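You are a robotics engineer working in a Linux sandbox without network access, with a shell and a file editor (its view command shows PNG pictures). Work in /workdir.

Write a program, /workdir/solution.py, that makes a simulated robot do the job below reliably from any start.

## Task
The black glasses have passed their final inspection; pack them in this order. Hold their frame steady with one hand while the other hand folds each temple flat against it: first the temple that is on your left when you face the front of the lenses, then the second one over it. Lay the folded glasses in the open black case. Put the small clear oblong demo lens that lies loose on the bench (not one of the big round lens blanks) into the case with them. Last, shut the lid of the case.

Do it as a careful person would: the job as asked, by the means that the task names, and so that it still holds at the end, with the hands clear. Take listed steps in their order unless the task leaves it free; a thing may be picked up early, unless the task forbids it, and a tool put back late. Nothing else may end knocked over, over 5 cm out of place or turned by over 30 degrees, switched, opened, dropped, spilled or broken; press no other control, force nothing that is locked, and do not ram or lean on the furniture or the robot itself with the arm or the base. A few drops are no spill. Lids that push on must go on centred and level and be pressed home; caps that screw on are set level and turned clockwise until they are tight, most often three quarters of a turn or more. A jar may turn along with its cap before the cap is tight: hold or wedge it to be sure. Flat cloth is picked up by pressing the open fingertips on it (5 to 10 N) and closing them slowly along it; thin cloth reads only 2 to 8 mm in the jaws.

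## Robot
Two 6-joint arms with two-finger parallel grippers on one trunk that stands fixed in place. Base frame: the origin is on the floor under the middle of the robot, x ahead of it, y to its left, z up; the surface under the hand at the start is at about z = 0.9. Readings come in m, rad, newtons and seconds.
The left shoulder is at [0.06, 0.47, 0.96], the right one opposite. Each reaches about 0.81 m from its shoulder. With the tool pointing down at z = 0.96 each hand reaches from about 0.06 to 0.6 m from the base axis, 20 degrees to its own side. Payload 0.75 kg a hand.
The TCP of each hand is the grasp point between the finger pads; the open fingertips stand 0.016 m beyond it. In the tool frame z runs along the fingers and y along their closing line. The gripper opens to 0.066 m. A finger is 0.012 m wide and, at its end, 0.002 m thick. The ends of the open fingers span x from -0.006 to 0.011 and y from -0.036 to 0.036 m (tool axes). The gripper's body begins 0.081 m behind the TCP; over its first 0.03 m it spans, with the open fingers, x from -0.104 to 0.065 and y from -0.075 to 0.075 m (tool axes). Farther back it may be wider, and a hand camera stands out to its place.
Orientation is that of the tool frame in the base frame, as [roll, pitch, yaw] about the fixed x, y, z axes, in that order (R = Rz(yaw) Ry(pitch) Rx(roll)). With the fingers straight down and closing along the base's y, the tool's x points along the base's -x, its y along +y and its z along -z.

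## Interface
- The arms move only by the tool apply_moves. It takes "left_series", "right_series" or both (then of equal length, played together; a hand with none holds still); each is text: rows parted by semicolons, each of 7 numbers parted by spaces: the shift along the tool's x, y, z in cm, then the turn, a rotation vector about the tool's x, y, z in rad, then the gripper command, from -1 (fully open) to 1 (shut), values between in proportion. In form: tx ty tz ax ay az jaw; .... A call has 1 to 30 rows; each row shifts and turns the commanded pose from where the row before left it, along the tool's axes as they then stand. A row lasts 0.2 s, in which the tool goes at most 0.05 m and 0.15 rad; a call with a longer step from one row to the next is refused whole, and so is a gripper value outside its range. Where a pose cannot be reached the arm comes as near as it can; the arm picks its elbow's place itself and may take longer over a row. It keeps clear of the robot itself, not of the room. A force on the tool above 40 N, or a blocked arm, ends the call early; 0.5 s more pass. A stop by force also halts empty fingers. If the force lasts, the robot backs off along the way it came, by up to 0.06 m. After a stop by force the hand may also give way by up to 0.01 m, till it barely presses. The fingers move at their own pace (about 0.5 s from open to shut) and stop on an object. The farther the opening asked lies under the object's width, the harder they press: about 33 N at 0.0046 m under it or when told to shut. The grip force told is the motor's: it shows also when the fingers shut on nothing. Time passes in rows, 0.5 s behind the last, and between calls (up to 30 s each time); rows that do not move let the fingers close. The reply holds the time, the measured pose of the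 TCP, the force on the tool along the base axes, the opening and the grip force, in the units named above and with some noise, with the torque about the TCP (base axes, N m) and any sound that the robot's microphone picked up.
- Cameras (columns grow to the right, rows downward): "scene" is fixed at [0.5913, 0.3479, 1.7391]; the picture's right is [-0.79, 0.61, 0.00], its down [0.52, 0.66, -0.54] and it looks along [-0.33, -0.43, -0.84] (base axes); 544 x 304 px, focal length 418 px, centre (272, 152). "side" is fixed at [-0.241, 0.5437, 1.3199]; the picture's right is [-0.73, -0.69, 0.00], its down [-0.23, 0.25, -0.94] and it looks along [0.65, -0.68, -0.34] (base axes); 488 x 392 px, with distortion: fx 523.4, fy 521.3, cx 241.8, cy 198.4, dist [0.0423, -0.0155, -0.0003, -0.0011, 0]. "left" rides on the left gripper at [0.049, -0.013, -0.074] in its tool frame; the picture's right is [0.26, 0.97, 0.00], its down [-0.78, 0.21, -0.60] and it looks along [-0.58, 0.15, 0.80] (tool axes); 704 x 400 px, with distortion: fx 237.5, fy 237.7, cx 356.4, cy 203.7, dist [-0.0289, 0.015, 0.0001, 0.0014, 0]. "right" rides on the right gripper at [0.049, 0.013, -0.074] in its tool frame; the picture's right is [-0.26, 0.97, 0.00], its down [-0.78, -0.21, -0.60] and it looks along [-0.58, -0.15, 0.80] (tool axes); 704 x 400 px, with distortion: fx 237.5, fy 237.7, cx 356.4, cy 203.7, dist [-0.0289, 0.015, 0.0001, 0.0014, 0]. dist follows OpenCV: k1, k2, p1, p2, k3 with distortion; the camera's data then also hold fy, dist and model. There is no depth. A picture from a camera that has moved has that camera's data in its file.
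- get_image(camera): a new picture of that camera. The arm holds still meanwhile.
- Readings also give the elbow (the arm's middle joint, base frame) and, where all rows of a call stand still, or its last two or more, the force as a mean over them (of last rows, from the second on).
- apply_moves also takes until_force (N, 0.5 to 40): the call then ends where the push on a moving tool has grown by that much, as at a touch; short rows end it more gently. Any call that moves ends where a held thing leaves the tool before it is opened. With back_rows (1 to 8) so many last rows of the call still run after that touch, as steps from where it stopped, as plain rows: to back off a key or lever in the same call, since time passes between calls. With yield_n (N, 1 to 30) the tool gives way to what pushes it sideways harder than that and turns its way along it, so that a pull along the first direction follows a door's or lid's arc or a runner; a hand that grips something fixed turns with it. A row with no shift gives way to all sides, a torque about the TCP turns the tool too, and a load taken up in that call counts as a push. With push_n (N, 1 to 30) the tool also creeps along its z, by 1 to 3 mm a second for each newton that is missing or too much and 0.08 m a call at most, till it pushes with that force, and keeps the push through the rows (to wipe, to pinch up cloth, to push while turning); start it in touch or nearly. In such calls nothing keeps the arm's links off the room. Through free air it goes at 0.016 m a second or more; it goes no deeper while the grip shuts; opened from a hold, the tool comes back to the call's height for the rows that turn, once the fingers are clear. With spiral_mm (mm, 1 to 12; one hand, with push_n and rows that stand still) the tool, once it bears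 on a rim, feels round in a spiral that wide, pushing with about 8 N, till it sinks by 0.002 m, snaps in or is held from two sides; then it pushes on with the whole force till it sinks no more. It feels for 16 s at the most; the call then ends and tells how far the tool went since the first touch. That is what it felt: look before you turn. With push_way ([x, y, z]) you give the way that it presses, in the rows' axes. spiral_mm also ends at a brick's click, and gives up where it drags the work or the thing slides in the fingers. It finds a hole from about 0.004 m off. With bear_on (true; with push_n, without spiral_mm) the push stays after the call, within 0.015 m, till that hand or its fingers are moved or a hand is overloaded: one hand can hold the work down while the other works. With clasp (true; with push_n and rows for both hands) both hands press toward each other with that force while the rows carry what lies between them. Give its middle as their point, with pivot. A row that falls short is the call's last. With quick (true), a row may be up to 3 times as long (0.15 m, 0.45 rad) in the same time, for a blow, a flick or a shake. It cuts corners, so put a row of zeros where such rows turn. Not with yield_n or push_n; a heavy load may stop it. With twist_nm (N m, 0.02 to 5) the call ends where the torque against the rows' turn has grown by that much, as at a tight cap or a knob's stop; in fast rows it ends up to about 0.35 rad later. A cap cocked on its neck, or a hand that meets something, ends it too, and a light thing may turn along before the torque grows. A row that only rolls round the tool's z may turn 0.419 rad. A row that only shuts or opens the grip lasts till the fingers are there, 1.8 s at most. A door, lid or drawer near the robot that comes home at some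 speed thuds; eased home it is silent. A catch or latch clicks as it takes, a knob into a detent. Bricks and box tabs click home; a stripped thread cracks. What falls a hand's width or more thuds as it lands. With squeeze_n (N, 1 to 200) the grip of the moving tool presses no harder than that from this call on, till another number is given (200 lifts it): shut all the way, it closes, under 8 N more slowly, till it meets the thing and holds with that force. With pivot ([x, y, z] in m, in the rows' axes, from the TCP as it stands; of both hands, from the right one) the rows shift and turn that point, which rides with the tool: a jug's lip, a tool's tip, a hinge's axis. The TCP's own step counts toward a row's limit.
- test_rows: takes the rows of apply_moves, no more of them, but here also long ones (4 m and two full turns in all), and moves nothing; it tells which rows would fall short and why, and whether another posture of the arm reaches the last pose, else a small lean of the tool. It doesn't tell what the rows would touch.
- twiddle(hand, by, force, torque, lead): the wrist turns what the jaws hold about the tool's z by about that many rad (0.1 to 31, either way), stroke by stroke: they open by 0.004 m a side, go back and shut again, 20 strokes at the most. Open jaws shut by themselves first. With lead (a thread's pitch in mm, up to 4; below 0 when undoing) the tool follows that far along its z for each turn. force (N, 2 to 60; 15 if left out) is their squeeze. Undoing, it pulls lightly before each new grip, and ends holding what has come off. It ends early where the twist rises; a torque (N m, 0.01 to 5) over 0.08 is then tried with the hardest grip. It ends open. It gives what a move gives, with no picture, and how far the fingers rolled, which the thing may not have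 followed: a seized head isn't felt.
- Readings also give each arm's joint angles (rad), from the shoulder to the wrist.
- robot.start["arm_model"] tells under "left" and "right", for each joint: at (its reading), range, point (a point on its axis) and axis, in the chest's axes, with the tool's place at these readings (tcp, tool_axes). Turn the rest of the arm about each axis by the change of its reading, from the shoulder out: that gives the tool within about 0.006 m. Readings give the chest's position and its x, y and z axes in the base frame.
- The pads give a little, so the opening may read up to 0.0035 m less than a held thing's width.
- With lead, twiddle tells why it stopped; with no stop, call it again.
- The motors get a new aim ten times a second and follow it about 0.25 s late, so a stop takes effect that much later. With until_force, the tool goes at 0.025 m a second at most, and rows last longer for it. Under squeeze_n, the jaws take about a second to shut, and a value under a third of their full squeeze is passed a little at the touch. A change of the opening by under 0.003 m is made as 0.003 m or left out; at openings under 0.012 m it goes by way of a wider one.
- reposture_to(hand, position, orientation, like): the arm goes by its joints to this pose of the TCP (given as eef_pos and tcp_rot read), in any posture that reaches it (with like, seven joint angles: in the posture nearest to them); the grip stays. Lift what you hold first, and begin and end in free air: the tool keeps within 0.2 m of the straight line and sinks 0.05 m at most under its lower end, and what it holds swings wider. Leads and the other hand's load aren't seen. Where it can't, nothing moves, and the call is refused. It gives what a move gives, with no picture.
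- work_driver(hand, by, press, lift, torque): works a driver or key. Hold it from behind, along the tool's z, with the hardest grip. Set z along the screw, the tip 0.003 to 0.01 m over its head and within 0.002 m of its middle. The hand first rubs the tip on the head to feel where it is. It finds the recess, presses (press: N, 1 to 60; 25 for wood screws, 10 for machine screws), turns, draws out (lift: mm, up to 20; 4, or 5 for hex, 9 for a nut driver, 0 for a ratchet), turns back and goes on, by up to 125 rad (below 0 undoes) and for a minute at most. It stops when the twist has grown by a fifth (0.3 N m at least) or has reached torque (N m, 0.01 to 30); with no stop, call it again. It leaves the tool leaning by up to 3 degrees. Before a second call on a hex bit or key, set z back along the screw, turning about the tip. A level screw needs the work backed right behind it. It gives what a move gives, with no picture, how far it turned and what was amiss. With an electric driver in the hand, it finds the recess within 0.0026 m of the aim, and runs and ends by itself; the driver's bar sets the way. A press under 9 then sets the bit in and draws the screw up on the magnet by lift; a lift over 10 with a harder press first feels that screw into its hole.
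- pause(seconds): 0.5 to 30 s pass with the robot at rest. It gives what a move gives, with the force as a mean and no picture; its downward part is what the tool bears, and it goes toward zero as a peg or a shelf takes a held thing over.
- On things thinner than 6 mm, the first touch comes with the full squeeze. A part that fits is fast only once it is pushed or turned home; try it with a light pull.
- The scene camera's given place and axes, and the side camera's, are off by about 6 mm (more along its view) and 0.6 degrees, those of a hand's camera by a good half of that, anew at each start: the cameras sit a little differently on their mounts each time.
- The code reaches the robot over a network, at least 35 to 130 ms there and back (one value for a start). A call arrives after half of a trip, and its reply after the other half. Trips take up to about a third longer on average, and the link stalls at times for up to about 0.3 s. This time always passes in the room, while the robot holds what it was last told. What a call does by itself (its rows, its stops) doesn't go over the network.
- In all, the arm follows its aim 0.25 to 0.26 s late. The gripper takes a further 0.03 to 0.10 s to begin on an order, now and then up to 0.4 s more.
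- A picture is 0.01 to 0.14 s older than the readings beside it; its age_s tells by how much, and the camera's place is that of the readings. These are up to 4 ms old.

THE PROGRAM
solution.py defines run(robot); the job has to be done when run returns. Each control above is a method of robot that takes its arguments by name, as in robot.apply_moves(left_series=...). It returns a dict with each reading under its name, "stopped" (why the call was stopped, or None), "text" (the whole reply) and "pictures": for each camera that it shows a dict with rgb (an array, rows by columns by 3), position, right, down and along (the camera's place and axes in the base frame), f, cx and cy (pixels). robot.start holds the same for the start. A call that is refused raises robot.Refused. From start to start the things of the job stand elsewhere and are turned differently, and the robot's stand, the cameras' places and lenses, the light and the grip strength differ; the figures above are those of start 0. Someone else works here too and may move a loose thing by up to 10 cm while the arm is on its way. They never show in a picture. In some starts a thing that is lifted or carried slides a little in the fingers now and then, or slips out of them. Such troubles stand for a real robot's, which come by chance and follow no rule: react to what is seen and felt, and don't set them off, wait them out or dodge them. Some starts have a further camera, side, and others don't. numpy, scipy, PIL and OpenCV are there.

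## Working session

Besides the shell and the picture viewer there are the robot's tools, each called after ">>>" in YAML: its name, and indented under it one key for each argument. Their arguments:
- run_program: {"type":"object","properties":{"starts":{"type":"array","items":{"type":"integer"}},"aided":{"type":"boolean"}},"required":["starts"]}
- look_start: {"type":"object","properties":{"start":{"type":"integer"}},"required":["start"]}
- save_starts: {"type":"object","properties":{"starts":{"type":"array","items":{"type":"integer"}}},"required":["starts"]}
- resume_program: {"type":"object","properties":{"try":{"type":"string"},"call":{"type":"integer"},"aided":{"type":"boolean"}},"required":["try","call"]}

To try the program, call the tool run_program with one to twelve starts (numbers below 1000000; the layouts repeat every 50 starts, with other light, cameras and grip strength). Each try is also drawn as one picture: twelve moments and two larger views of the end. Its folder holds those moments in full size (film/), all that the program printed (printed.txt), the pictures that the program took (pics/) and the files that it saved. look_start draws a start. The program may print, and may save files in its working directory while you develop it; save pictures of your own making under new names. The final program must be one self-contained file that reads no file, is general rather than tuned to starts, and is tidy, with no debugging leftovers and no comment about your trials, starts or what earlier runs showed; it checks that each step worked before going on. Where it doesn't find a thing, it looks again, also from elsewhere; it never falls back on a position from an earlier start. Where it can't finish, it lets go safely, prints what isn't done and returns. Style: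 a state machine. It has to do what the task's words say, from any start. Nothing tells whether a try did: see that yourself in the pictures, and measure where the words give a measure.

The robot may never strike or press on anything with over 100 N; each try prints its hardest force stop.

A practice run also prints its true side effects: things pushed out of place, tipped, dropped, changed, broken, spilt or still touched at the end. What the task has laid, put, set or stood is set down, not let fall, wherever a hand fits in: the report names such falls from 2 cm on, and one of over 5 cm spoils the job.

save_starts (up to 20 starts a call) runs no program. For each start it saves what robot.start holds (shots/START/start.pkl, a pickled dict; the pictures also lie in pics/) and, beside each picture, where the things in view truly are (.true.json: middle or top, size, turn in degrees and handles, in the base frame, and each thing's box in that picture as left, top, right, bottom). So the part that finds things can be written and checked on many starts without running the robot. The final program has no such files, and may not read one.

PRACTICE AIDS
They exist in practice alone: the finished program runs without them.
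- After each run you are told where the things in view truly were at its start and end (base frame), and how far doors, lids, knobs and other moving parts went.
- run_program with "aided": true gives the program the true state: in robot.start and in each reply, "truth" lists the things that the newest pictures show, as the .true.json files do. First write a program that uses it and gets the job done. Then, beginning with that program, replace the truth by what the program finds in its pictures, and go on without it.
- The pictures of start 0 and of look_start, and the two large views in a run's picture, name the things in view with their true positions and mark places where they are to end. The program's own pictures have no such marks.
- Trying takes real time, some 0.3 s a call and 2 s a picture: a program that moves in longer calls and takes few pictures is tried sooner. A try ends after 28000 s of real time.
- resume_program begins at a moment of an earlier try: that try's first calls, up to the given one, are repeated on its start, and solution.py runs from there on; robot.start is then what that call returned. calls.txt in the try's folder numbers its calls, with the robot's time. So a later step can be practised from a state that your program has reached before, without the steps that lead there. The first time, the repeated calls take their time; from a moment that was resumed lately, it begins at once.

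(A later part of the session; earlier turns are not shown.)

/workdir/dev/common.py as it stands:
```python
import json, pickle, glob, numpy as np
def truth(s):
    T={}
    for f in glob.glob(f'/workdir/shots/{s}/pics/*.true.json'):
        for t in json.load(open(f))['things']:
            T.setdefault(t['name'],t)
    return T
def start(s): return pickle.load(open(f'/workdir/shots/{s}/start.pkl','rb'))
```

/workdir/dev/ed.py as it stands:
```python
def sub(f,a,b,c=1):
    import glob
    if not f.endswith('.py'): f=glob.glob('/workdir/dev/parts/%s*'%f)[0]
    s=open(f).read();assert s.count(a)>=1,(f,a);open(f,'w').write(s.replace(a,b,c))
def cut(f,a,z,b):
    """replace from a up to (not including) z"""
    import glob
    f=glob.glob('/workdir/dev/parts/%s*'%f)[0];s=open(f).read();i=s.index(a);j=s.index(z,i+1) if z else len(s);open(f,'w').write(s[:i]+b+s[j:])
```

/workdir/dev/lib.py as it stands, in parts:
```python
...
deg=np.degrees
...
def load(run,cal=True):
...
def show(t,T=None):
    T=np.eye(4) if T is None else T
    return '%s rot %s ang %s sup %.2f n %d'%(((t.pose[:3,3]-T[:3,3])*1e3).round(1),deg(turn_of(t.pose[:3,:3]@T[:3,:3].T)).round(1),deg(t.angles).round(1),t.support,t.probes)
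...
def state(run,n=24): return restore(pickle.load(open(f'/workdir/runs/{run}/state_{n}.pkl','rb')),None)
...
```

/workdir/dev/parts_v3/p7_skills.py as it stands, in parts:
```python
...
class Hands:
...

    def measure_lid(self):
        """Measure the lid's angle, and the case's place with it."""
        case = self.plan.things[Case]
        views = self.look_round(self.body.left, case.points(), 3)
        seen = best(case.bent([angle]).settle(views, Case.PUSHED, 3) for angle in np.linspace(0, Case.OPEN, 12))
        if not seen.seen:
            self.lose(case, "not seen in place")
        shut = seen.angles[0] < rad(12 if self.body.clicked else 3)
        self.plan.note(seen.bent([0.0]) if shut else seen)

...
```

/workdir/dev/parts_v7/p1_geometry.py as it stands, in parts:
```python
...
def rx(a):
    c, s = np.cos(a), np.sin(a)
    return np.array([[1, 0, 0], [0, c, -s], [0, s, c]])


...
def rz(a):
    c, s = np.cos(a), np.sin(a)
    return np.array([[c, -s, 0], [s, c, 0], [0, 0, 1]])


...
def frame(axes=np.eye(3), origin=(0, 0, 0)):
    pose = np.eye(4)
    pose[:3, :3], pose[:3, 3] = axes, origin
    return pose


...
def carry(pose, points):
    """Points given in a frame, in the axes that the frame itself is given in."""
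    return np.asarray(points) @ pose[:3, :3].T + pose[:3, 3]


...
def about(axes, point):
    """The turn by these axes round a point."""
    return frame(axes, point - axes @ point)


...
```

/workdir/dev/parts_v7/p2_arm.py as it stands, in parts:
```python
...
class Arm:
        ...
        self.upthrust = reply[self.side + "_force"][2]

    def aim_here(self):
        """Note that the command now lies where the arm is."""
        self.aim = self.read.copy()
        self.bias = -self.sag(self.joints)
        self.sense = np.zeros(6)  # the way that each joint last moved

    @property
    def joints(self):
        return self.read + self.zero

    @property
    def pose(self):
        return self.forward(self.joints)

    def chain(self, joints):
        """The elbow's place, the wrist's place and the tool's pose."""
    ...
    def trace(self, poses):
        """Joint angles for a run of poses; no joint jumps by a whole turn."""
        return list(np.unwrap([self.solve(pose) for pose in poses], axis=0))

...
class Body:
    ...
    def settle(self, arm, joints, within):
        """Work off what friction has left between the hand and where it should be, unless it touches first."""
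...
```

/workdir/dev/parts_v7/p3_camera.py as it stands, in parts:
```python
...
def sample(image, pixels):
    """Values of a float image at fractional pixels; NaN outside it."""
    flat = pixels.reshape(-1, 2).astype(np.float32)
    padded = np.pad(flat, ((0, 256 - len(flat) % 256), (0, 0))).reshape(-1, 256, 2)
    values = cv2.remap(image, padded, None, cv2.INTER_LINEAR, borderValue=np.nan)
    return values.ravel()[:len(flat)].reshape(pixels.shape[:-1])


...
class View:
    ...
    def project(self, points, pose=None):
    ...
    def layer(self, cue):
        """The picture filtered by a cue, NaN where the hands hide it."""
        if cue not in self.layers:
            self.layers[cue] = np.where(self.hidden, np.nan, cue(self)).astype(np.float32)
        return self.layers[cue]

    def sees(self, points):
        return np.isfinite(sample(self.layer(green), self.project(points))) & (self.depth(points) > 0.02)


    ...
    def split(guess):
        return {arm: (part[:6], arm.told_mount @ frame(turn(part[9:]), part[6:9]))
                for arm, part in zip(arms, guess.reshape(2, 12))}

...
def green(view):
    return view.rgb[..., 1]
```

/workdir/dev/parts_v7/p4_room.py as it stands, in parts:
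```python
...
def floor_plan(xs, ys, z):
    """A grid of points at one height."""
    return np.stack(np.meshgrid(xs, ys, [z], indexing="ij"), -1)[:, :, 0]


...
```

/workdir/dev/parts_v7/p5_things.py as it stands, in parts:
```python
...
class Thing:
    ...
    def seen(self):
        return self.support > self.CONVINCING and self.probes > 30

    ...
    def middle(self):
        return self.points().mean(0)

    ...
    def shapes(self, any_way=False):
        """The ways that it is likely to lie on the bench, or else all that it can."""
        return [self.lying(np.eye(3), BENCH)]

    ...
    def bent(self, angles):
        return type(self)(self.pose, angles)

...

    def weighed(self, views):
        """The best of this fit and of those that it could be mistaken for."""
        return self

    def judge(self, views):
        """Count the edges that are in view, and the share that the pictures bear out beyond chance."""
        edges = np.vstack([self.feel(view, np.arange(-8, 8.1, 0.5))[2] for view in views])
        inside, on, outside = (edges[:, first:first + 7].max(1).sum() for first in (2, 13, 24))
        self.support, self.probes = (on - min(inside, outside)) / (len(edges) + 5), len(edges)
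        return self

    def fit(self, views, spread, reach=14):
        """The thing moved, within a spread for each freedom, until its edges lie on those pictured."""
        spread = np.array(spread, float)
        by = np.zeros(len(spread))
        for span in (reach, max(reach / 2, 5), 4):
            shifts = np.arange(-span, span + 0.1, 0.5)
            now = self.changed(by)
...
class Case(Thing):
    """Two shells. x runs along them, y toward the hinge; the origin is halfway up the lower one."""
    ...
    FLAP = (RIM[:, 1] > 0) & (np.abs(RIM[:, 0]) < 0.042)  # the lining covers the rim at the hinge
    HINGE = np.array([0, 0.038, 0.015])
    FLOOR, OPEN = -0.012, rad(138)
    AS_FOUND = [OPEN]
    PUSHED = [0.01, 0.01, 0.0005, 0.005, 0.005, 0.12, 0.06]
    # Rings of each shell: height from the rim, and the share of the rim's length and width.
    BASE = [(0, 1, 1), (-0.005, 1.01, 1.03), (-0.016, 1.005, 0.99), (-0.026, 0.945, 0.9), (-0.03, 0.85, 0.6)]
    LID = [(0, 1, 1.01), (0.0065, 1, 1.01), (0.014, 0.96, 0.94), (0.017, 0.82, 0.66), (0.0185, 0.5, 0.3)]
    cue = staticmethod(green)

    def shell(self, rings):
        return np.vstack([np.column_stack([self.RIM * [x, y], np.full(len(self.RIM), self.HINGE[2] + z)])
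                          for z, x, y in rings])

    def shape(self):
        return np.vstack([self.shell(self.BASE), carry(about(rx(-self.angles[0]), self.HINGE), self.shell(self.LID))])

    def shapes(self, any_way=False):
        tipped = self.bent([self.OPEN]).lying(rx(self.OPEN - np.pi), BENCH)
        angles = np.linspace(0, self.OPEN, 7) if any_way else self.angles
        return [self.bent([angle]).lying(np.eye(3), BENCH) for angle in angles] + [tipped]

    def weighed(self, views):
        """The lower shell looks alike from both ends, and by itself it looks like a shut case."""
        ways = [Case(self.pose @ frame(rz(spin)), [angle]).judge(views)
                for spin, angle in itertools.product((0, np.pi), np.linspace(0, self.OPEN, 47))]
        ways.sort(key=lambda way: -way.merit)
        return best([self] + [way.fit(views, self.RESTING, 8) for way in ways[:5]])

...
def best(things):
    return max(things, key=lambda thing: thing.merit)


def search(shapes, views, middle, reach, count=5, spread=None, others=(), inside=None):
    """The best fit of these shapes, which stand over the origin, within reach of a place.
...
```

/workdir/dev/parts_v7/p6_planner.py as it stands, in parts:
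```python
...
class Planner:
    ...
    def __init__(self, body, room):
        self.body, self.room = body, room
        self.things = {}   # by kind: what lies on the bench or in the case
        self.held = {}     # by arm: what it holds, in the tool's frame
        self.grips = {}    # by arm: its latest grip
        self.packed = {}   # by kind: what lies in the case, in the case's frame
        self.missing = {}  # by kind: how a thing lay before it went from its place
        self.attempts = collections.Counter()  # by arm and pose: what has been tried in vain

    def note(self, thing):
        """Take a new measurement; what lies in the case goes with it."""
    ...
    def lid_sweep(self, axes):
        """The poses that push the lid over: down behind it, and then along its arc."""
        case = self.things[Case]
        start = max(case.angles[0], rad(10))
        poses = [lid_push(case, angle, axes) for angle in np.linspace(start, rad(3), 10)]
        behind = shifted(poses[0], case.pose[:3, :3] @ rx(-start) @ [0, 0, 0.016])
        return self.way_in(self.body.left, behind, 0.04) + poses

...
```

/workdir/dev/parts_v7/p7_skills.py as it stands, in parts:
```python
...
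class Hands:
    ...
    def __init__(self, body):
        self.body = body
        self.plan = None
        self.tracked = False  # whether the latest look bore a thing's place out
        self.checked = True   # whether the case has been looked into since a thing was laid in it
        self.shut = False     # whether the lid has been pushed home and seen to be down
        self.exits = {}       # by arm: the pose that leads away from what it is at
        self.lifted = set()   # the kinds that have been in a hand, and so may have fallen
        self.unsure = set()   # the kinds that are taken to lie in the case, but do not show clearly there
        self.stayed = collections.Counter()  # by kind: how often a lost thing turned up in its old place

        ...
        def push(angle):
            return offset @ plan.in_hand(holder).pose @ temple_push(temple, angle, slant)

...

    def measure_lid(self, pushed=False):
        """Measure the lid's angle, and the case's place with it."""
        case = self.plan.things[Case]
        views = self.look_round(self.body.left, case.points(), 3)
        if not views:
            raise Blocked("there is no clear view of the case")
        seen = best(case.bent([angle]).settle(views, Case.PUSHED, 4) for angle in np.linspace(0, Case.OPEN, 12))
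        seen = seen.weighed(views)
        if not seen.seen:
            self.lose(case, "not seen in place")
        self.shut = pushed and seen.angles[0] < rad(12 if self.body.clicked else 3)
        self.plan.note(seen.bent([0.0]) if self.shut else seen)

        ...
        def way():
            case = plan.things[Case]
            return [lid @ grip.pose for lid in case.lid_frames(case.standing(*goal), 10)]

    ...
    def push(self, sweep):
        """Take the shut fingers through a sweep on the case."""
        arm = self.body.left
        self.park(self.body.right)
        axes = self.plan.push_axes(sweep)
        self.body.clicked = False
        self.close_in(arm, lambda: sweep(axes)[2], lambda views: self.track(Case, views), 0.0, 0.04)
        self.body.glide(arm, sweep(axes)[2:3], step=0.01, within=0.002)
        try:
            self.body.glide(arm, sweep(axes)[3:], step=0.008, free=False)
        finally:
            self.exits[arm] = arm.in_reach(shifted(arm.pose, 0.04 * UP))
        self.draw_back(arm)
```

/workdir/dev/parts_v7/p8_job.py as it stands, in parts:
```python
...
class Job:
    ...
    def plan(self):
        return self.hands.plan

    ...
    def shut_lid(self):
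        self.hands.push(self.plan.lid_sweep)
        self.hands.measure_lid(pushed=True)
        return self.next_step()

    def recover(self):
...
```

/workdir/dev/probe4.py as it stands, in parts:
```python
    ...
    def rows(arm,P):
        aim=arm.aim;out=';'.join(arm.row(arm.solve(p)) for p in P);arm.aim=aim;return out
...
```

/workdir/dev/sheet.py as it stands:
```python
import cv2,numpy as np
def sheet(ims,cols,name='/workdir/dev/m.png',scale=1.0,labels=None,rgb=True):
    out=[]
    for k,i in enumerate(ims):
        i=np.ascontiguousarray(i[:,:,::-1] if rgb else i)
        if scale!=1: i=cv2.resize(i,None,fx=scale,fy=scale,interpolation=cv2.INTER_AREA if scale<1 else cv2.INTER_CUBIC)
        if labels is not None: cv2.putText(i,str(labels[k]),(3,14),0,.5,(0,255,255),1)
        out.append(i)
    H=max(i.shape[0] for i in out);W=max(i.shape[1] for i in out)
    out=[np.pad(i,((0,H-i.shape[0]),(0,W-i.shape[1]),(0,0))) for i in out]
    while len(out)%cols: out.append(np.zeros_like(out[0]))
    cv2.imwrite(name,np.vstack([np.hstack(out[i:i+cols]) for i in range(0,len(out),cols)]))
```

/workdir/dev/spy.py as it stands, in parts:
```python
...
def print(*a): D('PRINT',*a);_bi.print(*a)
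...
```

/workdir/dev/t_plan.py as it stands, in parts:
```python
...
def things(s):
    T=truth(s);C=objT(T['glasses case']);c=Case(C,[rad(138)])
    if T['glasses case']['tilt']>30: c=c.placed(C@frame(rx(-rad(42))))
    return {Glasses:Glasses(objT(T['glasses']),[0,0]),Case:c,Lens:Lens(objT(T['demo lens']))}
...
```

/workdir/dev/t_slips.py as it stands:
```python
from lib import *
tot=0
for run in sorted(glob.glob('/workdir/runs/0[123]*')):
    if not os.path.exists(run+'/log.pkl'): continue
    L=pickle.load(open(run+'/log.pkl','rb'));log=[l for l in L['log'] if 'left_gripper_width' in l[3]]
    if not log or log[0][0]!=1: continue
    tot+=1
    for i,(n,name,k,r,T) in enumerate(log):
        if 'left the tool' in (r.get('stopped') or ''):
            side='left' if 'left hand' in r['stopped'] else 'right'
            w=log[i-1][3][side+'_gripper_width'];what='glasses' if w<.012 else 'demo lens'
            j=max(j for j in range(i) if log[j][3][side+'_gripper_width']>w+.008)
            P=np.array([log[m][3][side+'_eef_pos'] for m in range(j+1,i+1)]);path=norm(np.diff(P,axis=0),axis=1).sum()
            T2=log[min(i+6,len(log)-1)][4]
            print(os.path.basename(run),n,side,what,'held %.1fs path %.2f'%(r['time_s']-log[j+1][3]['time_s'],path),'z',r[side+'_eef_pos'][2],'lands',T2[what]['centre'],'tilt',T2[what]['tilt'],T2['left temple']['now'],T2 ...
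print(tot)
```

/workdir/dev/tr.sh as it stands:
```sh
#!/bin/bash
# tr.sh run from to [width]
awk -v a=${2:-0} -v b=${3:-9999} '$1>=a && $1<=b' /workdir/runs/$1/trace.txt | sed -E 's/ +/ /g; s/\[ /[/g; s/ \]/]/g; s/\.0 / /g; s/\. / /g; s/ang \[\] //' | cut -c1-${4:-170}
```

View /workdir/dev/m.png

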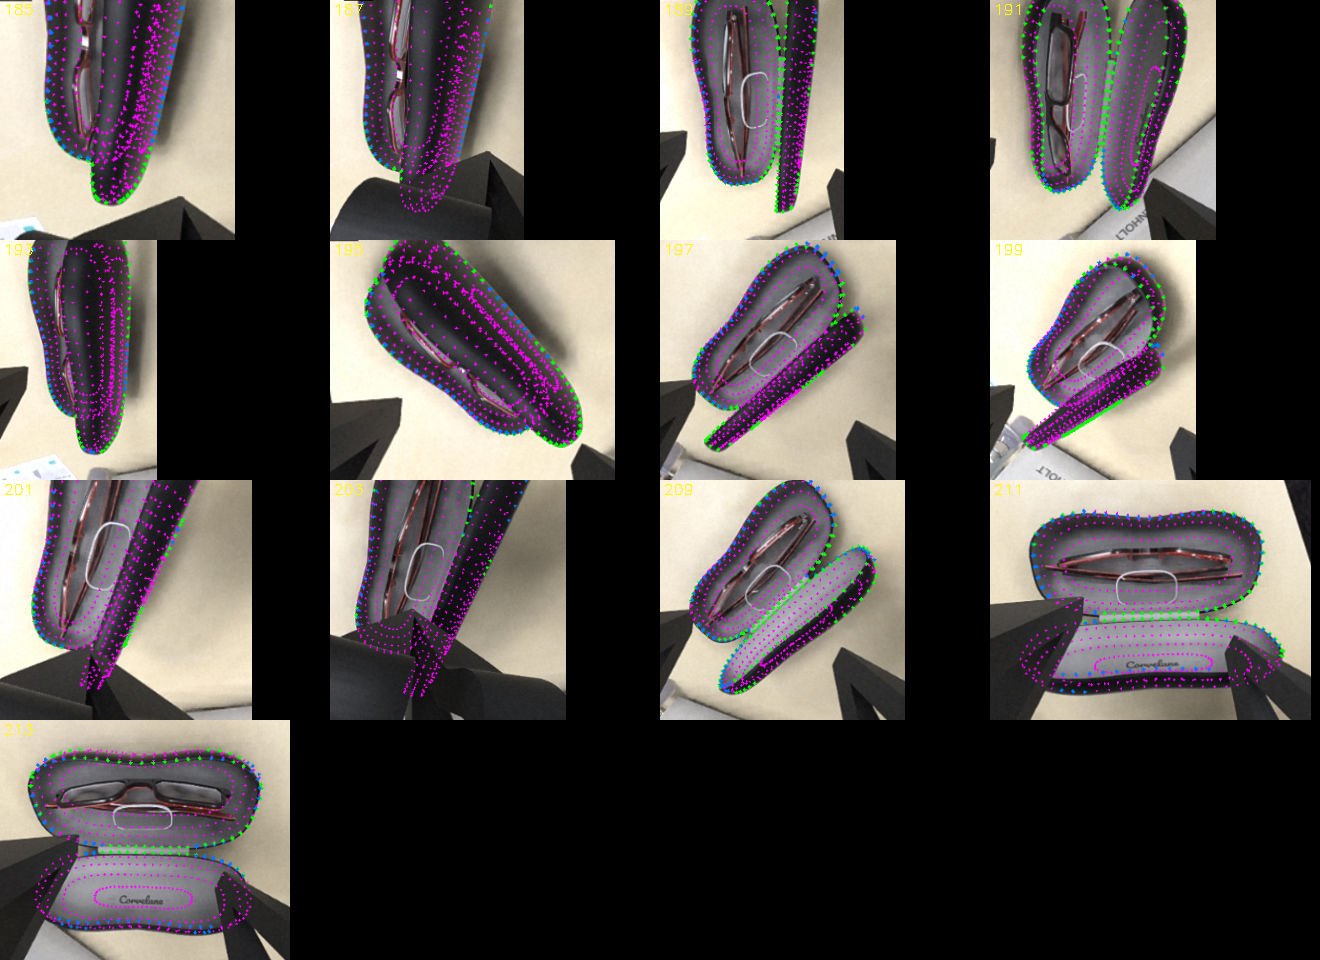

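```bash
cd /workdir/dev; grep -n "def green" -A4 parts/p*; grep -n "def sees" -A8 parts/p3*; cat > t_shut.py <<'E'
from lib import *
import sys
top=np.array([[x,y,0.033] for x in np.linspace(-.055,.055,9) for y in np.linspace(-.016,.016,5)])
for r in sorted(glob.glob('/workdir/runs/'+sys.argv[1])):
    r=os.path.basename(r)
    try: L,b,V=load(r)
    except Exception as e: continue
    F=[f for f in L['fits'] if f[2]=='Case']
    if not F: continue
    T=L['log'][-1][4]['glasses case'];f=F[-1];c=Case(f[3],[0.]);out={0:[],1:[]}
    for v in V[-14:]:
        t=v.truth['glasses case'];P=carry(frame(rz(rad(t['yaw'])),t['centre']),top);ok=v.sees(P)
        if ok.sum()<20 or t['tilt']>5: continue
        g=v.layer(green);x=sample(g,v.project(P[ok]));a=v.truth['black case lid']['now']
        out[int(a>30)].append('%.2f%s'%(np.percentile(x,65)/np.percentile(g[::4,::4],80),'(%d)'%a if 30<a<130 else ''))
    click=[n for n,_,_,rep,_ in L['log'] if 'heard: click' in rep.get('text','')]
    print(r[-8:],'click',click,'shut',' '.join(out[0]),'| open',' '.join(out[1]),flush=True)
E
(python3 t_shut.py '03[18]*' > o1.txt &  python3 t_shut.py '03[27]*' > o2.txt; wait); cat o1.txt o2.txt | cut -c1-150
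```

```text
parts/p3_camera.py:184:def green(view):
parts/p3_camera.py-185-    return view.rgb[..., 1]
94:    def sees(self, points):
95-        return np.isfinite(sample(self.layer(green), self.project(points))) & (self.depth(points) > 0.02)
96-
97-
98-# ---------------------------------------------------------------- self-calibration
99-
100-# Spread of the joints' zeros, the camera's place and the camera's turn, for one arm.
101-CALIBRATION_SPREAD = np.r_[rad([0.9, 0.4, 0.4, 2.5, 2.5, 2.5]), [0.004] * 3, rad([0.4] * 3)]
102-
_start68 click [188] shut nan nan nan | open nan nan nan nan nan nan nan(73) nan(73) nan(73) nan(73) nan(73)
_start69 click [161] shut nan nan nan | open nan nan nan nan nan nan nan(77) nan(77) nan(77) nan(77) nan(77)
_start70 click [189] shut nan nan nan | open nan nan nan nan nan nan nan(77) nan(77) nan(77) nan(77) nan(77)
_start71 click [168] shut nan nan nan | open nan nan nan nan nan nan nan(72) nan(72) nan(72) nan(72) nan(72)
_start72 click [172] shut nan nan nan | open nan nan nan nan nan nan nan(73) nan(73) nan(73) nan(73) nan(73)
_start73 click [197] shut nan nan nan | open nan nan nan nan nan nan nan(75) nan(75) nan(75) nan(75) nan(75)
_start75 click [173] shut nan nan nan | open nan nan nan nan nan nan nan(75) nan(75) nan(75) nan(75) nan(75)
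_start76 click [209] shut nan nan nan | open nan nan(111) nan(111) nan(111) nan(111) nan(111) nan(73) nan(73) nan(73) nan(73) nan(73)
_start77 click [194] shut nan nan nan | open nan nan nan nan nan nan nan(74) nan(74) nan(74) nan(74) nan(74)
_start79 click [194] shut nan nan nan | open nan nan nan nan nan nan nan(76) nan(76) nan(76) nan(76) nan(76)
start126 click [239] shut nan nan nan | open nan(114) nan(114) nan(114) nan(85) nan(85) nan(85) nan(85) nan(85) nan(85) nan(85) nan(85)
start127 click [] shut  | open nan(72) nan(72) nan(72) nan(72) nan(72) nan(72) nan(72) nan(72) nan(72) nan(72) nan(72) nan(102) nan(102) nan(102)
start128 click [173] shut nan nan nan | open nan nan nan nan nan nan nan(77) nan(77) nan(77) nan(77) nan(77)
start129 click [181] shut nan nan nan | open nan nan nan nan nan nan nan(75) nan(75) nan(75) nan(75) nan(75)
start130 click [165] shut nan nan nan | open nan nan nan nan nan nan nan(73) nan(73) nan(73) nan(73) nan(73)
start131 click [192] shut nan nan nan | open nan nan nan nan nan nan nan(80) nan(80) nan(80) nan(80) nan(80)
start132 click [308] shut nan nan nan | open nan(98) nan(98) nan(98) nan(98) nan(98) nan(74) nan(74) nan(74) nan(74)
start133 click [235] shut nan nan nan | open nan nan nan nan nan nan nan(78) nan(78) nan(78) nan(78) nan(78)
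start134 click [201] shut nan nan nan | open nan nan nan nan nan nan nan(70) nan(70) nan(70) nan(70) nan(70)
start135 click [229] shut nan nan nan | open nan nan nan nan nan nan nan(72) nan(72) nan(72) nan(72) nan(72)
_start80 click [164] shut nan nan nan | open nan nan nan nan nan nan nan(74) nan(74) nan(74) nan(74) nan(74)
_start81 click [200] shut nan nan nan | open nan nan nan nan nan nan nan(74) nan(74) nan(74) nan(74) nan(74)
_start82 click [306] shut nan nan nan | open nan(100) nan(100) nan(100) nan(100) nan(100) nan(70) nan(70) nan(70)
_start83 click [195] shut nan nan nan | open nan nan nan nan nan nan nan(79) nan(79) nan(79) nan(79) nan(79)
_start84 click [184] shut nan nan nan | open nan nan nan nan nan nan nan(74) nan(74) nan(74) nan(74) nan(74)
_start85 click [168] shut nan nan nan | open nan nan nan nan nan nan nan(78) nan(78) nan(78) nan(78) nan(78)
_start86 click [213] shut nan nan nan | open nan nan nan nan nan nan nan(82) nan(82) nan(82) nan(82) nan(82)
_start87 click [159] shut nan nan nan | open nan nan nan nan nan nan nan(78) nan(78) nan(78) nan(78) nan(78)
_start88 click [238] shut nan nan nan | open nan(113) nan(113) nan(113) nan(113) nan(113) nan(71) nan(71) nan(71) nan(71) nan(71)
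_start89 click [210] shut nan nan nan | open nan nan nan nan nan nan nan(76) nan(76) nan(76) nan(76)
start116 click [227] shut nan nan nan | open nan(98) nan(98) nan(98) nan(98) nan(98) nan(70) nan(70) nan(70) nan(70) nan(70)
start118 click [243] shut nan nan nan | open nan nan nan nan nan nan nan(72) nan(72) nan(72) nan(72) nan(72)
start119 click [216] shut nan nan nan | open nan nan nan nan nan nan nan(80) nan(80) nan(80) nan(80) nan(80)
start121 click [199] shut nan nan nan | open nan nan nan nan nan nan nan(72) nan(72) nan(72) nan(72) nan(72)
start122 click [195] shut nan nan nan | open nan nan nan nan nan nan nan(75) nan(75) nan(75) nan(75) nan(75)
start123 click [208] shut nan nan nan | open nan nan nan nan nan nan nan(77) nan(77) nan(77) nan(77) nan(77)
start124 click [202] shut nan nan nan | open nan nan nan nan nan nan nan(74) nan(74) nan(74) nan(74) nan(74)
start125 click [225] shut nan nan nan | open nan nan nan nan nan nan nan(70) nan(70) nan(70) nan(70) nan(70)
```

```bash
cd /workdir/dev; sed -i 's/np.percentile(g\[::4,::4\],80)/np.nanpercentile(g[::4,::4],80)/; s/,.(%d).%a if 30<a<130 else ..)/,"")/' t_shut.py; (python3 t_shut.py '0[23][1468]*' > o1.txt &  python3 t_shut.py '0[23][2579]*' > o2.txt; wait); cat o1.txt o2.txt | python3 -c "
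import sys,numpy as np,re
S=[];O=[];So=[];Oo=[]
for l in sys.stdin:
    a,b=l.split('shut')[1].split('| open');s=[float(x[:4]) for x in a.split()];o=[float(x[:4]) for x in b.split()]
    S+=s;O+=o
    if s: So.append(np.median(s))
    if len(o)>=5: Oo.append(np.median(o[-5:-2]))
    if 'start127' in l: print(l)
for n,x in (('shut',S),('shut/run',So),('open',O),('open/run',Oo)): print(n,len(x),np.percentile(x,[0,1,5,25,50,75,95,99,100]).round(2))
"
```

```text
start127 click [] shut  | open 0.24 0.32 0.28 0.46 0.56 0.27 0.26 0.51 0.49 0.50 0.41 0.47 0.51 0.56

shut 342 [0.11 0.12 0.13 0.17 0.22 0.27 0.32 0.33 0.34]
shut/run 114 [0.12 0.12 0.14 0.17 0.22 0.26 0.29 0.31 0.33]
open 1313 [0.1  0.17 0.22 0.33 0.41 0.49 0.61 1.05 1.18]
open/run 122 [0.17 0.2  0.22 0.29 0.34 0.47 0.56 0.58 0.59]
```

```bash
cd /workdir/dev; cat o1.txt o2.txt | grep -v "click \[[0-9]*\]" | cut -c1-60; cat > e1.py <<'E'
from ed import *
sub('p5','''    def weighed(self, views):
        """The lower shell looks''','''    def judge(self, views):
        """A lid that is down hides the grey lining, so its top has to show black in every view."""
        super().judge(views)
        if self.angles[0] < rad(25):
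            top = carry(self.pose @ about(rx(-self.angles[0]), self.HINGE), self.TOP)
            for view in views:
                shades = sample(view.layer(green), view.project(top[view.sees(top)]))
                if len(shades) > 20 and np.percentile(shades, 65) > 0.39 * view.brightness:
                    self.support = 0.0
        return self

    def weighed(self, views):
        """The lower shell looks''')
sub('p5','''    cue = staticmethod(green)
''','''    TOP = floor_plan(np.linspace(-0.055, 0.055, 9), np.linspace(-0.016, 0.016, 5), 0.033).reshape(-1, 3)
    cue = staticmethod(green)
''')
sub('p7','''    def measure_lid(self, pushed=False):''','''    def measure_lid(self):''')
sub('p7','''        self.shut = pushed and seen.angles[0] < rad(12 if self.body.clicked else 3)
''','''        self.shut = self.body.clicked and seen.angles[0] < rad(12)
''')
sub('p7','''        self.body.clicked = False
''','')
sub('p7','# whether the lid has been pushed home and seen to be down','# whether the lid has been heard to catch and seen to be down')
sub('p8','''        self.hands.push(self.plan.lid_sweep)
        self.hands.measure_lid(pushed=True)
''','''        self.hands.push(self.plan.lid_sweep)
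        self.plan.lid_pushes += 1
        self.hands.measure_lid()
''')
sub('p6','''        """The poses that push the lid over: down behind it, and then along its arc."""''','''        """The poses that push the lid over: down behind it, and then along its arc, a little farther each time."""''')
sub('p6','np.linspace(start, rad(3), 10)','np.linspace(start, rad(3 - 3 * self.lid_pushes), 10)')
sub('p6','''what has been tried in vain
''','''what has been tried in vain
        self.lid_pushes = 0
''')
E
python3 e1.py; sed -n '/^class View/,/def sees/p' parts/p3*
```

```text
class View:
    """A hand camera's picture, with the pose that it was truly taken from."""

    def __init__(self, picture, arm, other):
        self.rgb = np.ascontiguousarray(picture["rgb"][..., :3])
        self.focal = np.array([picture["f"], picture.get("fy", picture["f"])])
        self.centre = np.array([picture["cx"], picture["cy"]])
        self.bend = np.array(picture.get("dist", np.zeros(5)), float)
        self.arm, self.read, self.width = arm, arm.read, arm.width
        self.other = (other, other.read, other.width)
        self.place()

    def place(self):
        """Set the pose from the arm's calibration, and mark what the two hands hide."""
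        self.tool = self.arm.forward(self.read + self.arm.zero)
        self.pose = self.tool @ self.arm.mount
        hidden = np.zeros(self.rgb.shape[:2], np.uint8)
        for part, side in itertools.product(FINGER_PARTS, (-1, 1)):
            corners = carry(self.tool, (part + [0, self.width / 2, 0]) * [1, side, 1])
            cv2.fillConvexPoly(hidden, cv2.convexHull(fixed(self.project(corners))), 1, shift=3)
        other, read, width = self.other
        balls = other.balls(read + other.zero, width)
        centres = carry(inverse(self.pose), balls[:, :3])
        coarse = np.mgrid[2:hidden.shape[0]:4, 2:hidden.shape[1]:4][::-1]
        nearest = self.rays(coarse.reshape(2, -1).T) @ centres.T
        struck = ((nearest > 0) & ((centres ** 2).sum(1) - nearest ** 2 < balls[:, 3] ** 2)).any(1)
        hidden |= cv2.resize(struck.reshape(coarse.shape[1:]).astype(np.uint8), hidden.shape[::-1])
        self.hidden = cv2.dilate(hidden, np.ones((5, 5), np.uint8)) > 0
        self.layers = {}

    def from_frame(self, pose):
        """The same view, with its place told in another frame."""
        twin = copy.copy(self)
        twin.pose = inverse(pose) @ self.pose
        return twin

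    def depth(self, points):
        return (points - self.pose[:3, 3]) @ self.pose[:3, 2]

    def project(self, points, pose=None):
        pose = self.pose if pose is None else pose
        seen = (points - pose[:3, 3]) @ pose[:3, :3]
        flat = seen[..., :2] / np.maximum(seen[..., 2:], 1e-3)
        x, y = flat[..., 0], flat[..., 1]
        r = np.minimum(x * x + y * y, 3.5)
        k1, k2, p1, p2, k3 = self.bend
        gain = 1 + r * (k1 + r * (k2 + r * k3))
        tangential = np.clip([2 * p1 * x * y + p2 * (r + 2 * x * x), p1 * (r + 2 * y * y) + 2 * p2 * x * y], -0.1, 0.1)
        return np.stack([x * gain + tangential[0], y * gain + tangential[1]], -1) * self.focal + self.centre

    def rays(self, pixels):
        """Unit directions of pixels, in the camera's axes."""
        lens = np.array([[self.focal[0], 0, self.centre[0]], [0, self.focal[1], self.centre[1]], [0, 0, 1]])
        flat = cv2.undistortPoints(np.reshape(pixels, (-1, 1, 2)).astype(float), lens, self.bend)[:, 0]
        return unit(np.column_stack([flat, np.ones(len(flat))]))

    def layer(self, cue):
        """The picture filtered by a cue, NaN where the hands hide it."""
        if cue not in self.layers:
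            self.layers[cue] = np.where(self.hidden, np.nan, cue(self)).astype(np.float32)
        return self.layers[cue]

    def sees(self, points):
```

```bash
cd /workdir/dev; cat o1.txt o2.txt | grep "click \[\]" | cut -c1-50; cat > e1.py <<'E'
from ed import *
sub('p3','''        self.layers = {}

    def from_frame''','''        self.brightness = np.percentile(green(self)[~self.hidden], 80)
        self.layers = {}

    def from_frame''')
E
python3 e1.py; cat > t_z.py <<'E'
from lib import *
import sys
def lid(case,views):
    seen = best(case.bent([angle]).settle(views, Case.PUSHED, 4) for angle in np.linspace(0, Case.OPEN, 12))
    return seen.weighed(views)
if sys.argv[1]=='127':
    L,b,V=load('038_start127');W=lambda a,z:[v for v in V if a<=v.n<=z];c=state('038_start127',183).plan.things[Case]
    for a,z in((189,193),(195,199),(209,213)): print(a,show(search(c.shapes(True),W(a,z),c.middle()[:2],.15),c.pose))
    print(show(lid(state('038_start127',199).plan.things[Case],W(209,213)),c.pose))
else:
  for r in sorted(glob.glob('/workdir/runs/'+sys.argv[1])):
    r=os.path.basename(r);L,b,V=load(r)
    if V[-1].truth['black case lid']['now']>1: continue
    n=[int(l.split()[0]) for l in open(f'/workdir/runs/{r}/trace.txt') if ' SHUT_LID cpu' in l][-1];c=state(r,n).plan.things[Case]
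    s=lid(c,V[-3:]);print('%s:%.0f/%.2f'%(r[9:],deg(s.angles[0]),s.support),end=' ',flush=True)
E
python3 t_z.py 127; (python3 t_z.py '03[18]*' > o3.txt &  python3 t_z.py '03[27]*' > o4.txt; wait); cat o3.txt o4.txt
```

```text
start102 click [] shut  | open 0.41 0.37 0.67 0.42
start114 click [] shut  | open 0.56 0.59 0.43 0.44
start127 click [] shut  | open 0.24 0.32 0.28 0.46
_start27 click [] shut  | open 0.26 0.47 0.49 0.60
_start28 click [] shut  | open 0.82 0.36 0.38 0.36
_start24 click [] shut  | open 0.32 0.45 0.54 0.55
start102 click [] shut  | open 0.41 0.44 0.42 0.43
start111 click [] shut  | open 0.46 0.50 0.54 0.54
189 [-16.8  31.5   0.9] rot [ -1.    2.2 174.1] ang [43.8] sup 0.26 n 125
195 [ 1.  -0.2  1.4] rot [0.1 0.2 0.2] ang [72.4] sup 0.61 n 293
209 [ 1.9 -0.3  1.7] rot [0.4 0.5 0.7] ang [102.4] sup 0.75 n 449
[ 1.  -2.6  1.7] rot [  -1.3   -0.3 -179.1] ang [105.4] sup 0.40 n 370
68:1/0.72 69:7/0.85 70:9/0.79 71:1/0.80 72:8/0.84 73:7/0.89 75:1/0.90 76:7/0.79 77:3/0.72 79:6/0.67 126:9/0.88 128:1/0.94 129:-4/0.86 130:8/0.84 131:1/0.76 132:8/0.79 133:5/0.83 134:4/0.73 135:0/0.79 80:9/0.89 81:-6/0.85 82:2/0.85 83:-1/0.83 84:5/0.68 85:0/0.92 86:2/0.84 87:7/0.84 88:4/0.89 89:2/0.88 116:7/0.89 118:-1/0.70 119:8/0.85 121:4/0.78 122:8/0.82 123:9/0.89 124:6/0.85 125:0/0.80 
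```

```bash
cd /workdir/dev; cat > e1.py <<'E'
from ed import *
cut('p5','        ways = [Case(self.pose @ frame(rz(spin)), [angle]).judge(views)','    @property\n    def tipped','''        ways = [best(Case(self.pose @ frame(rz(spin)), [angle]).judge(views) for angle in angles)
                for spin, angles in itertools.product((0, np.pi), np.linspace(0, self.OPEN, 48).reshape(4, -1))]
        return best([self] + [way.fit(views, self.RESTING, reach) for way in ways for reach in (8, 14)])

''')
sub('p7','self.body.clicked and seen.angles[0] < rad(12)','self.body.clicked and seen.angles[0] < rad(20)')
E
python3 e1.py; time python3 t_z.py 127; (python3 t_z.py '03[18]*' > o3.txt &  python3 t_z.py '03[27]*' > o4.txt; wait); cat o3.txt o4.txt
```

```text
189 [-16.5  32.5  -0.7] rot [ -1.2   2.9 171.2] ang [68.] sup 0.21 n 156
195 [ 1.  -0.2  1.4] rot [0.1 0.2 0.2] ang [72.4] sup 0.61 n 293
209 [ 1.9 -0.3  1.7] rot [0.4 0.5 0.7] ang [102.4] sup 0.75 n 449
[ 1.9 -0.3  1.2] rot [1.5 0.  0.7] ang [103.9] sup 0.74 n 451
68:1/0.72 69:6/0.85 70:8/0.81 71:1/0.80 72:16/0.78 73:4/0.90 75:1/0.90 76:7/0.79 77:1/0.73 79:1/0.70 126:7/0.87 128:1/0.94 129:-4/0.86 130:5/0.90 131:5/0.75 132:2/0.80 133:5/0.83 134:-0/0.74 135:0/0.79 80:5/0.91 81:-7/0.86 82:2/0.85 83:3/0.80 84:-0/0.69 85:0/0.92 86:1/0.84 87:20/0.76 88:4/0.83 89:2/0.88 116:14/0.82 118:-1/0.70 119:6/0.86 121:-1/0.79 122:17/0.76 123:5/0.90 124:16/0.82 125:0/0.80 
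real	0m13.570s
user	0m15.171s
sys	0m0.389s
```

```bash
cd /workdir/dev; python3 t_slips.py 2>&1 | grep "^03[78]" | cut -c1-130; ./tr.sh 038_start132 110 285 190 | grep "grasp\|errand\|load Lens\|STOPPED" | cut -c1-100
```

```text
037_start121 122 left demo lens held 2.7s path 0.00 z 0.9163 lands [0.36, 0.0, 0.902] tilt 0 89.0 85.2
037_start123 33 right glasses held 2.8s path 0.03 z 0.9647 lands [0.323, -0.091, 0.918] tilt 0 1.4 0.7
038_start126 139 right demo lens held 7.5s path 0.26 z 0.9919 lands [0.349, 0.011, 0.902] tilt 0 89.0 85.0
038_start131 98 right demo lens held 6.5s path 0.16 z 0.9849 lands [0.328, -0.187, 0.902] tilt 0 89.0 85.2
038_start132 36 left glasses held 5.5s path 0.06 z 0.9589 lands [0.388, -0.008, 0.918] tilt 0 3.5 0.0
038_start132 145 left demo lens held 3.9s path 0.04 z 0.9571 lands [0.364, -0.004, 0.902] tilt 0 89.0 85.2
038_start132 168 left demo lens held 10.4s path 0.18 z 0.9895 lands [0.432, 0.08, 0.902] tilt 0 89.0 85.2
038_start132 189 left demo lens held 5.3s path 0.15 z 0.9944 lands [0.381, 0.002, 0.902] tilt 0 89.0 85.2
038_start132 211 left demo lens held 9.0s path 0.18 z 1.0056 lands [0.344, 0.06, 0.902] tilt 0 89.0 85.2
038_start133 36 right glasses held 3.9s path 0.04 z 0.9718 lands [0.358, -0.123, 0.918] tilt 0 0.9 0.6
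038_start135 41 left glasses held 5.0s path 0.05 z 0.9832 lands [0.413, -0.024, 0.918] tilt 0 0.0 2.3
038_start135 126 right demo lens held 5.2s path 0.04 z 0.9538 lands [0.449, -0.07, 0.902] tilt 0 89.0 85.1
 118 210 grasp right 0.0313
 120 212 load Lens [3.7 0.2 15.5] rot [179.4 1.4 178.1] sup 0.86/60 w 0.0313 err [-7 -4 -2.] tilt 1/
 122 214 load Lens [3.7 0.2 15.5] rot [179.4 1.4 178.1] sup 0.81/60 w 0.0313 err [-6 -3 -1.] tilt 9/
 124 216 load Lens [3.7 0.2 15.5] rot [179.4 1.4 178.1] sup 0.85/60 w 0.0313 err [-6 -4 -2.] tilt 6/
 129 221 errand left lean 10 
 144 250 grasp left 0.0508
 145 252 STOPPED stopped in row 4 (left hand): the held thing left the tool; the commanded pose is n
 152 260 errand left lean 20 
 165 279 grasp left 0.0508
 167 281 load Lens [12.4 0.1 13.2] rot [160.7 0.2 -90.3] sup 0.76/72 w 0.0508 err [-5 -5 -1.] tilt 4
 168 287 STOPPED stopped in row 22 (left hand): the held thing left the tool; the commanded pose is 
 175 295 errand left lean 0 Lens [370 -0 902.5] rot [0 0 -160.] sup 0.00/0
 186 316 grasp left 0.0313
 188 317 load Lens [3.9 -0.3 14.3] rot [-179.2 1.6 -178.3] sup 0.86/60 w 0.0313 err [-5 -5 -2.] tilt
 189 319 STOPPED stopped in row 6 (left hand): the held thing left the tool; the commanded pose is n
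 196 326 errand left lean 10 
 208 341 grasp left 0.0490
 210 342 load Lens [15.1 -0 12.3] rot [-168.1 -0.3 90.2] sup 0.88/72 w 0.0490 err [-3 -2 -0.] tilt 0
 211 347 STOPPED stopped in row 15 (left hand): the held thing left the tool; the commanded pose is 
 236 388 errand left lean 10 
 251 417 grasp left 0.0512
 253 419 load Lens [-2.5 -0.2 13.8] rot [-170.1 -0.4 -90.8] sup 0.83/64 w 0.0512 err [-4 -5 -1.] til
 255 421 load Lens [-2.5 -0.2 13.8] rot [-170.1 -0.4 -90.8] sup 0.65/64 w 0.0512 err [-3 -6 -2.] til
 258 424 load Lens [-2.5 -0.2 13.8] rot [-170.1 -0.4 -90.8] sup 0.63/64 w 0.0512 err [-4 -5 -2.] til
 276 450 grasp left 0.0028
```

```bash
cd /workdir/dev; sed -i 's/self.body.clicked and seen.angles\[0\] < rad(20)/self.body.clicked and seen.angles[0] < rad(35)/' parts/p7*; cat > t_lg.py <<'E'
import glob,re,collections,numpy as np
S=collections.defaultdict(lambda:[0,0,0]);rows=[]
for f in sorted(glob.glob('/workdir/runs/03[125678]*/trace.txt')+glob.glob('/workdir/runs/029*/trace.txt')):
    cur=None;st=None
    for l in open(f):
        w=l.split()
        if len(w)<3: continue
        if w[2].isupper() and 'cpu' in l:
            st=w[2]
            if st.startswith('TAKE') or st in('RAISE_LID','CHECK_CASE'): cur=None
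        if w[2]=='errand': lean=int(w[5]);side=w[3]
        if 'grip has missed' in l and st=='TAKE_LENS': S[('miss',lean)][0]+=1
        if w[2]=='grasp' and st in('TAKE_LENS','TAKE_GLASSES'):
            wd=float(w[4]);key=('glasses' if wd<.015 else 'along' if wd>.04 else 'across',lean if wd>.015 else 0);S[key][0]+=1;cur=[f[14:26],key,side,None,0];rows.append(cur)
        if w[2]=='load' and cur and cur[3] is None: cur[3]=re.findall(r'\[([^\]]*)\]',l)[0]
        if 'left the tool' in l and 'STOPPED' in l and cur: S[cur[1]][1]+=1;cur[4]=1;cur=None
for k in sorted(S): print(k,S[k][:2])
for lean in (0,10,20,30):
    for s in (0,1): print(lean,'slip' if s else 'held',sorted(round(float(r[3].split()[0])) if r[3] else 99 for r in rows if r[1]==('along',lean) and r[4]==s))
E
python3 t_lg.py
```

```text
('across', 0) [32, 5]
('across', 10) [7, 1]
('across', 20) [10, 0]
('across', 30) [4, 0]
('along', 0) [34, 0]
('along', 10) [48, 7]
('along', 20) [19, 2]
('along', 30) [7, 0]
('glasses', 0) [93, 6]
('miss', 0) [2, 0]
('miss', 10) [1, 0]
('miss', 20) [2, 0]
('miss', 30) [3, 0]
0 held [1, 1, 2, 2, 2, 3, 3, 3, 3, 3, 3, 3, 3, 3, 3, 3, 3, 3, 3, 3, 3, 3, 3, 3, 3, 3, 3, 3, 3, 4, 5, 5, 6, 6]
0 slip []
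10 held [-8, -8, -7, -7, -7, -5, -5, -5, -5, -5, -5, -5, -5, -5, -3, -3, -2, -2, -2, -2, -2, -2, -1, -1, -1, -1, 1, 1, 7, 7, 7, 7, 7, 7, 9, 9, 11, 11, 13, 13, 99]
10 slip [-7, -1, 15, 99, 99, 99, 99]
20 held [-8, -7, -6, -5, -5, -5, -5, -5, -5, -5, 9, 11, 11, 11, 11, 11, 14]
20 slip [-6, 12]
30 held [-7, -6, -5, 11, 11, 11, 11]
30 slip []
```

```bash
cd /workdir/dev && cat mk.sh && awk 'length>120' parts/p* && wc -l parts/p* && ./mk.sh && ls -la /workdir/solution.py
```

```text
#!/bin/bash
# mk.sh [run call [exp.py]] : traced build;  mk.sh final : the clean program
cd /workdir/dev
if [ "$1" = final ]; then cat parts/p* > ../solution.py; else cat parts/p* spy.py $3 > ../solution.py; [ -n "$2" ] && echo "RESUME=('$1',$2)" >> ../solution.py; fi
python3 -m py_compile ../solution.py
   128 parts/p1_geometry.py
   257 parts/p2_arm.py
   186 parts/p3_camera.py
    83 parts/p4_room.py
   420 parts/p5_things.py
   467 parts/p6_planner.py
   380 parts/p7_skills.py
   218 parts/p8_job.py
  2139 total
-rw-r--r-- 1 agent agent 108426 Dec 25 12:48 /workdir/solution.py
```

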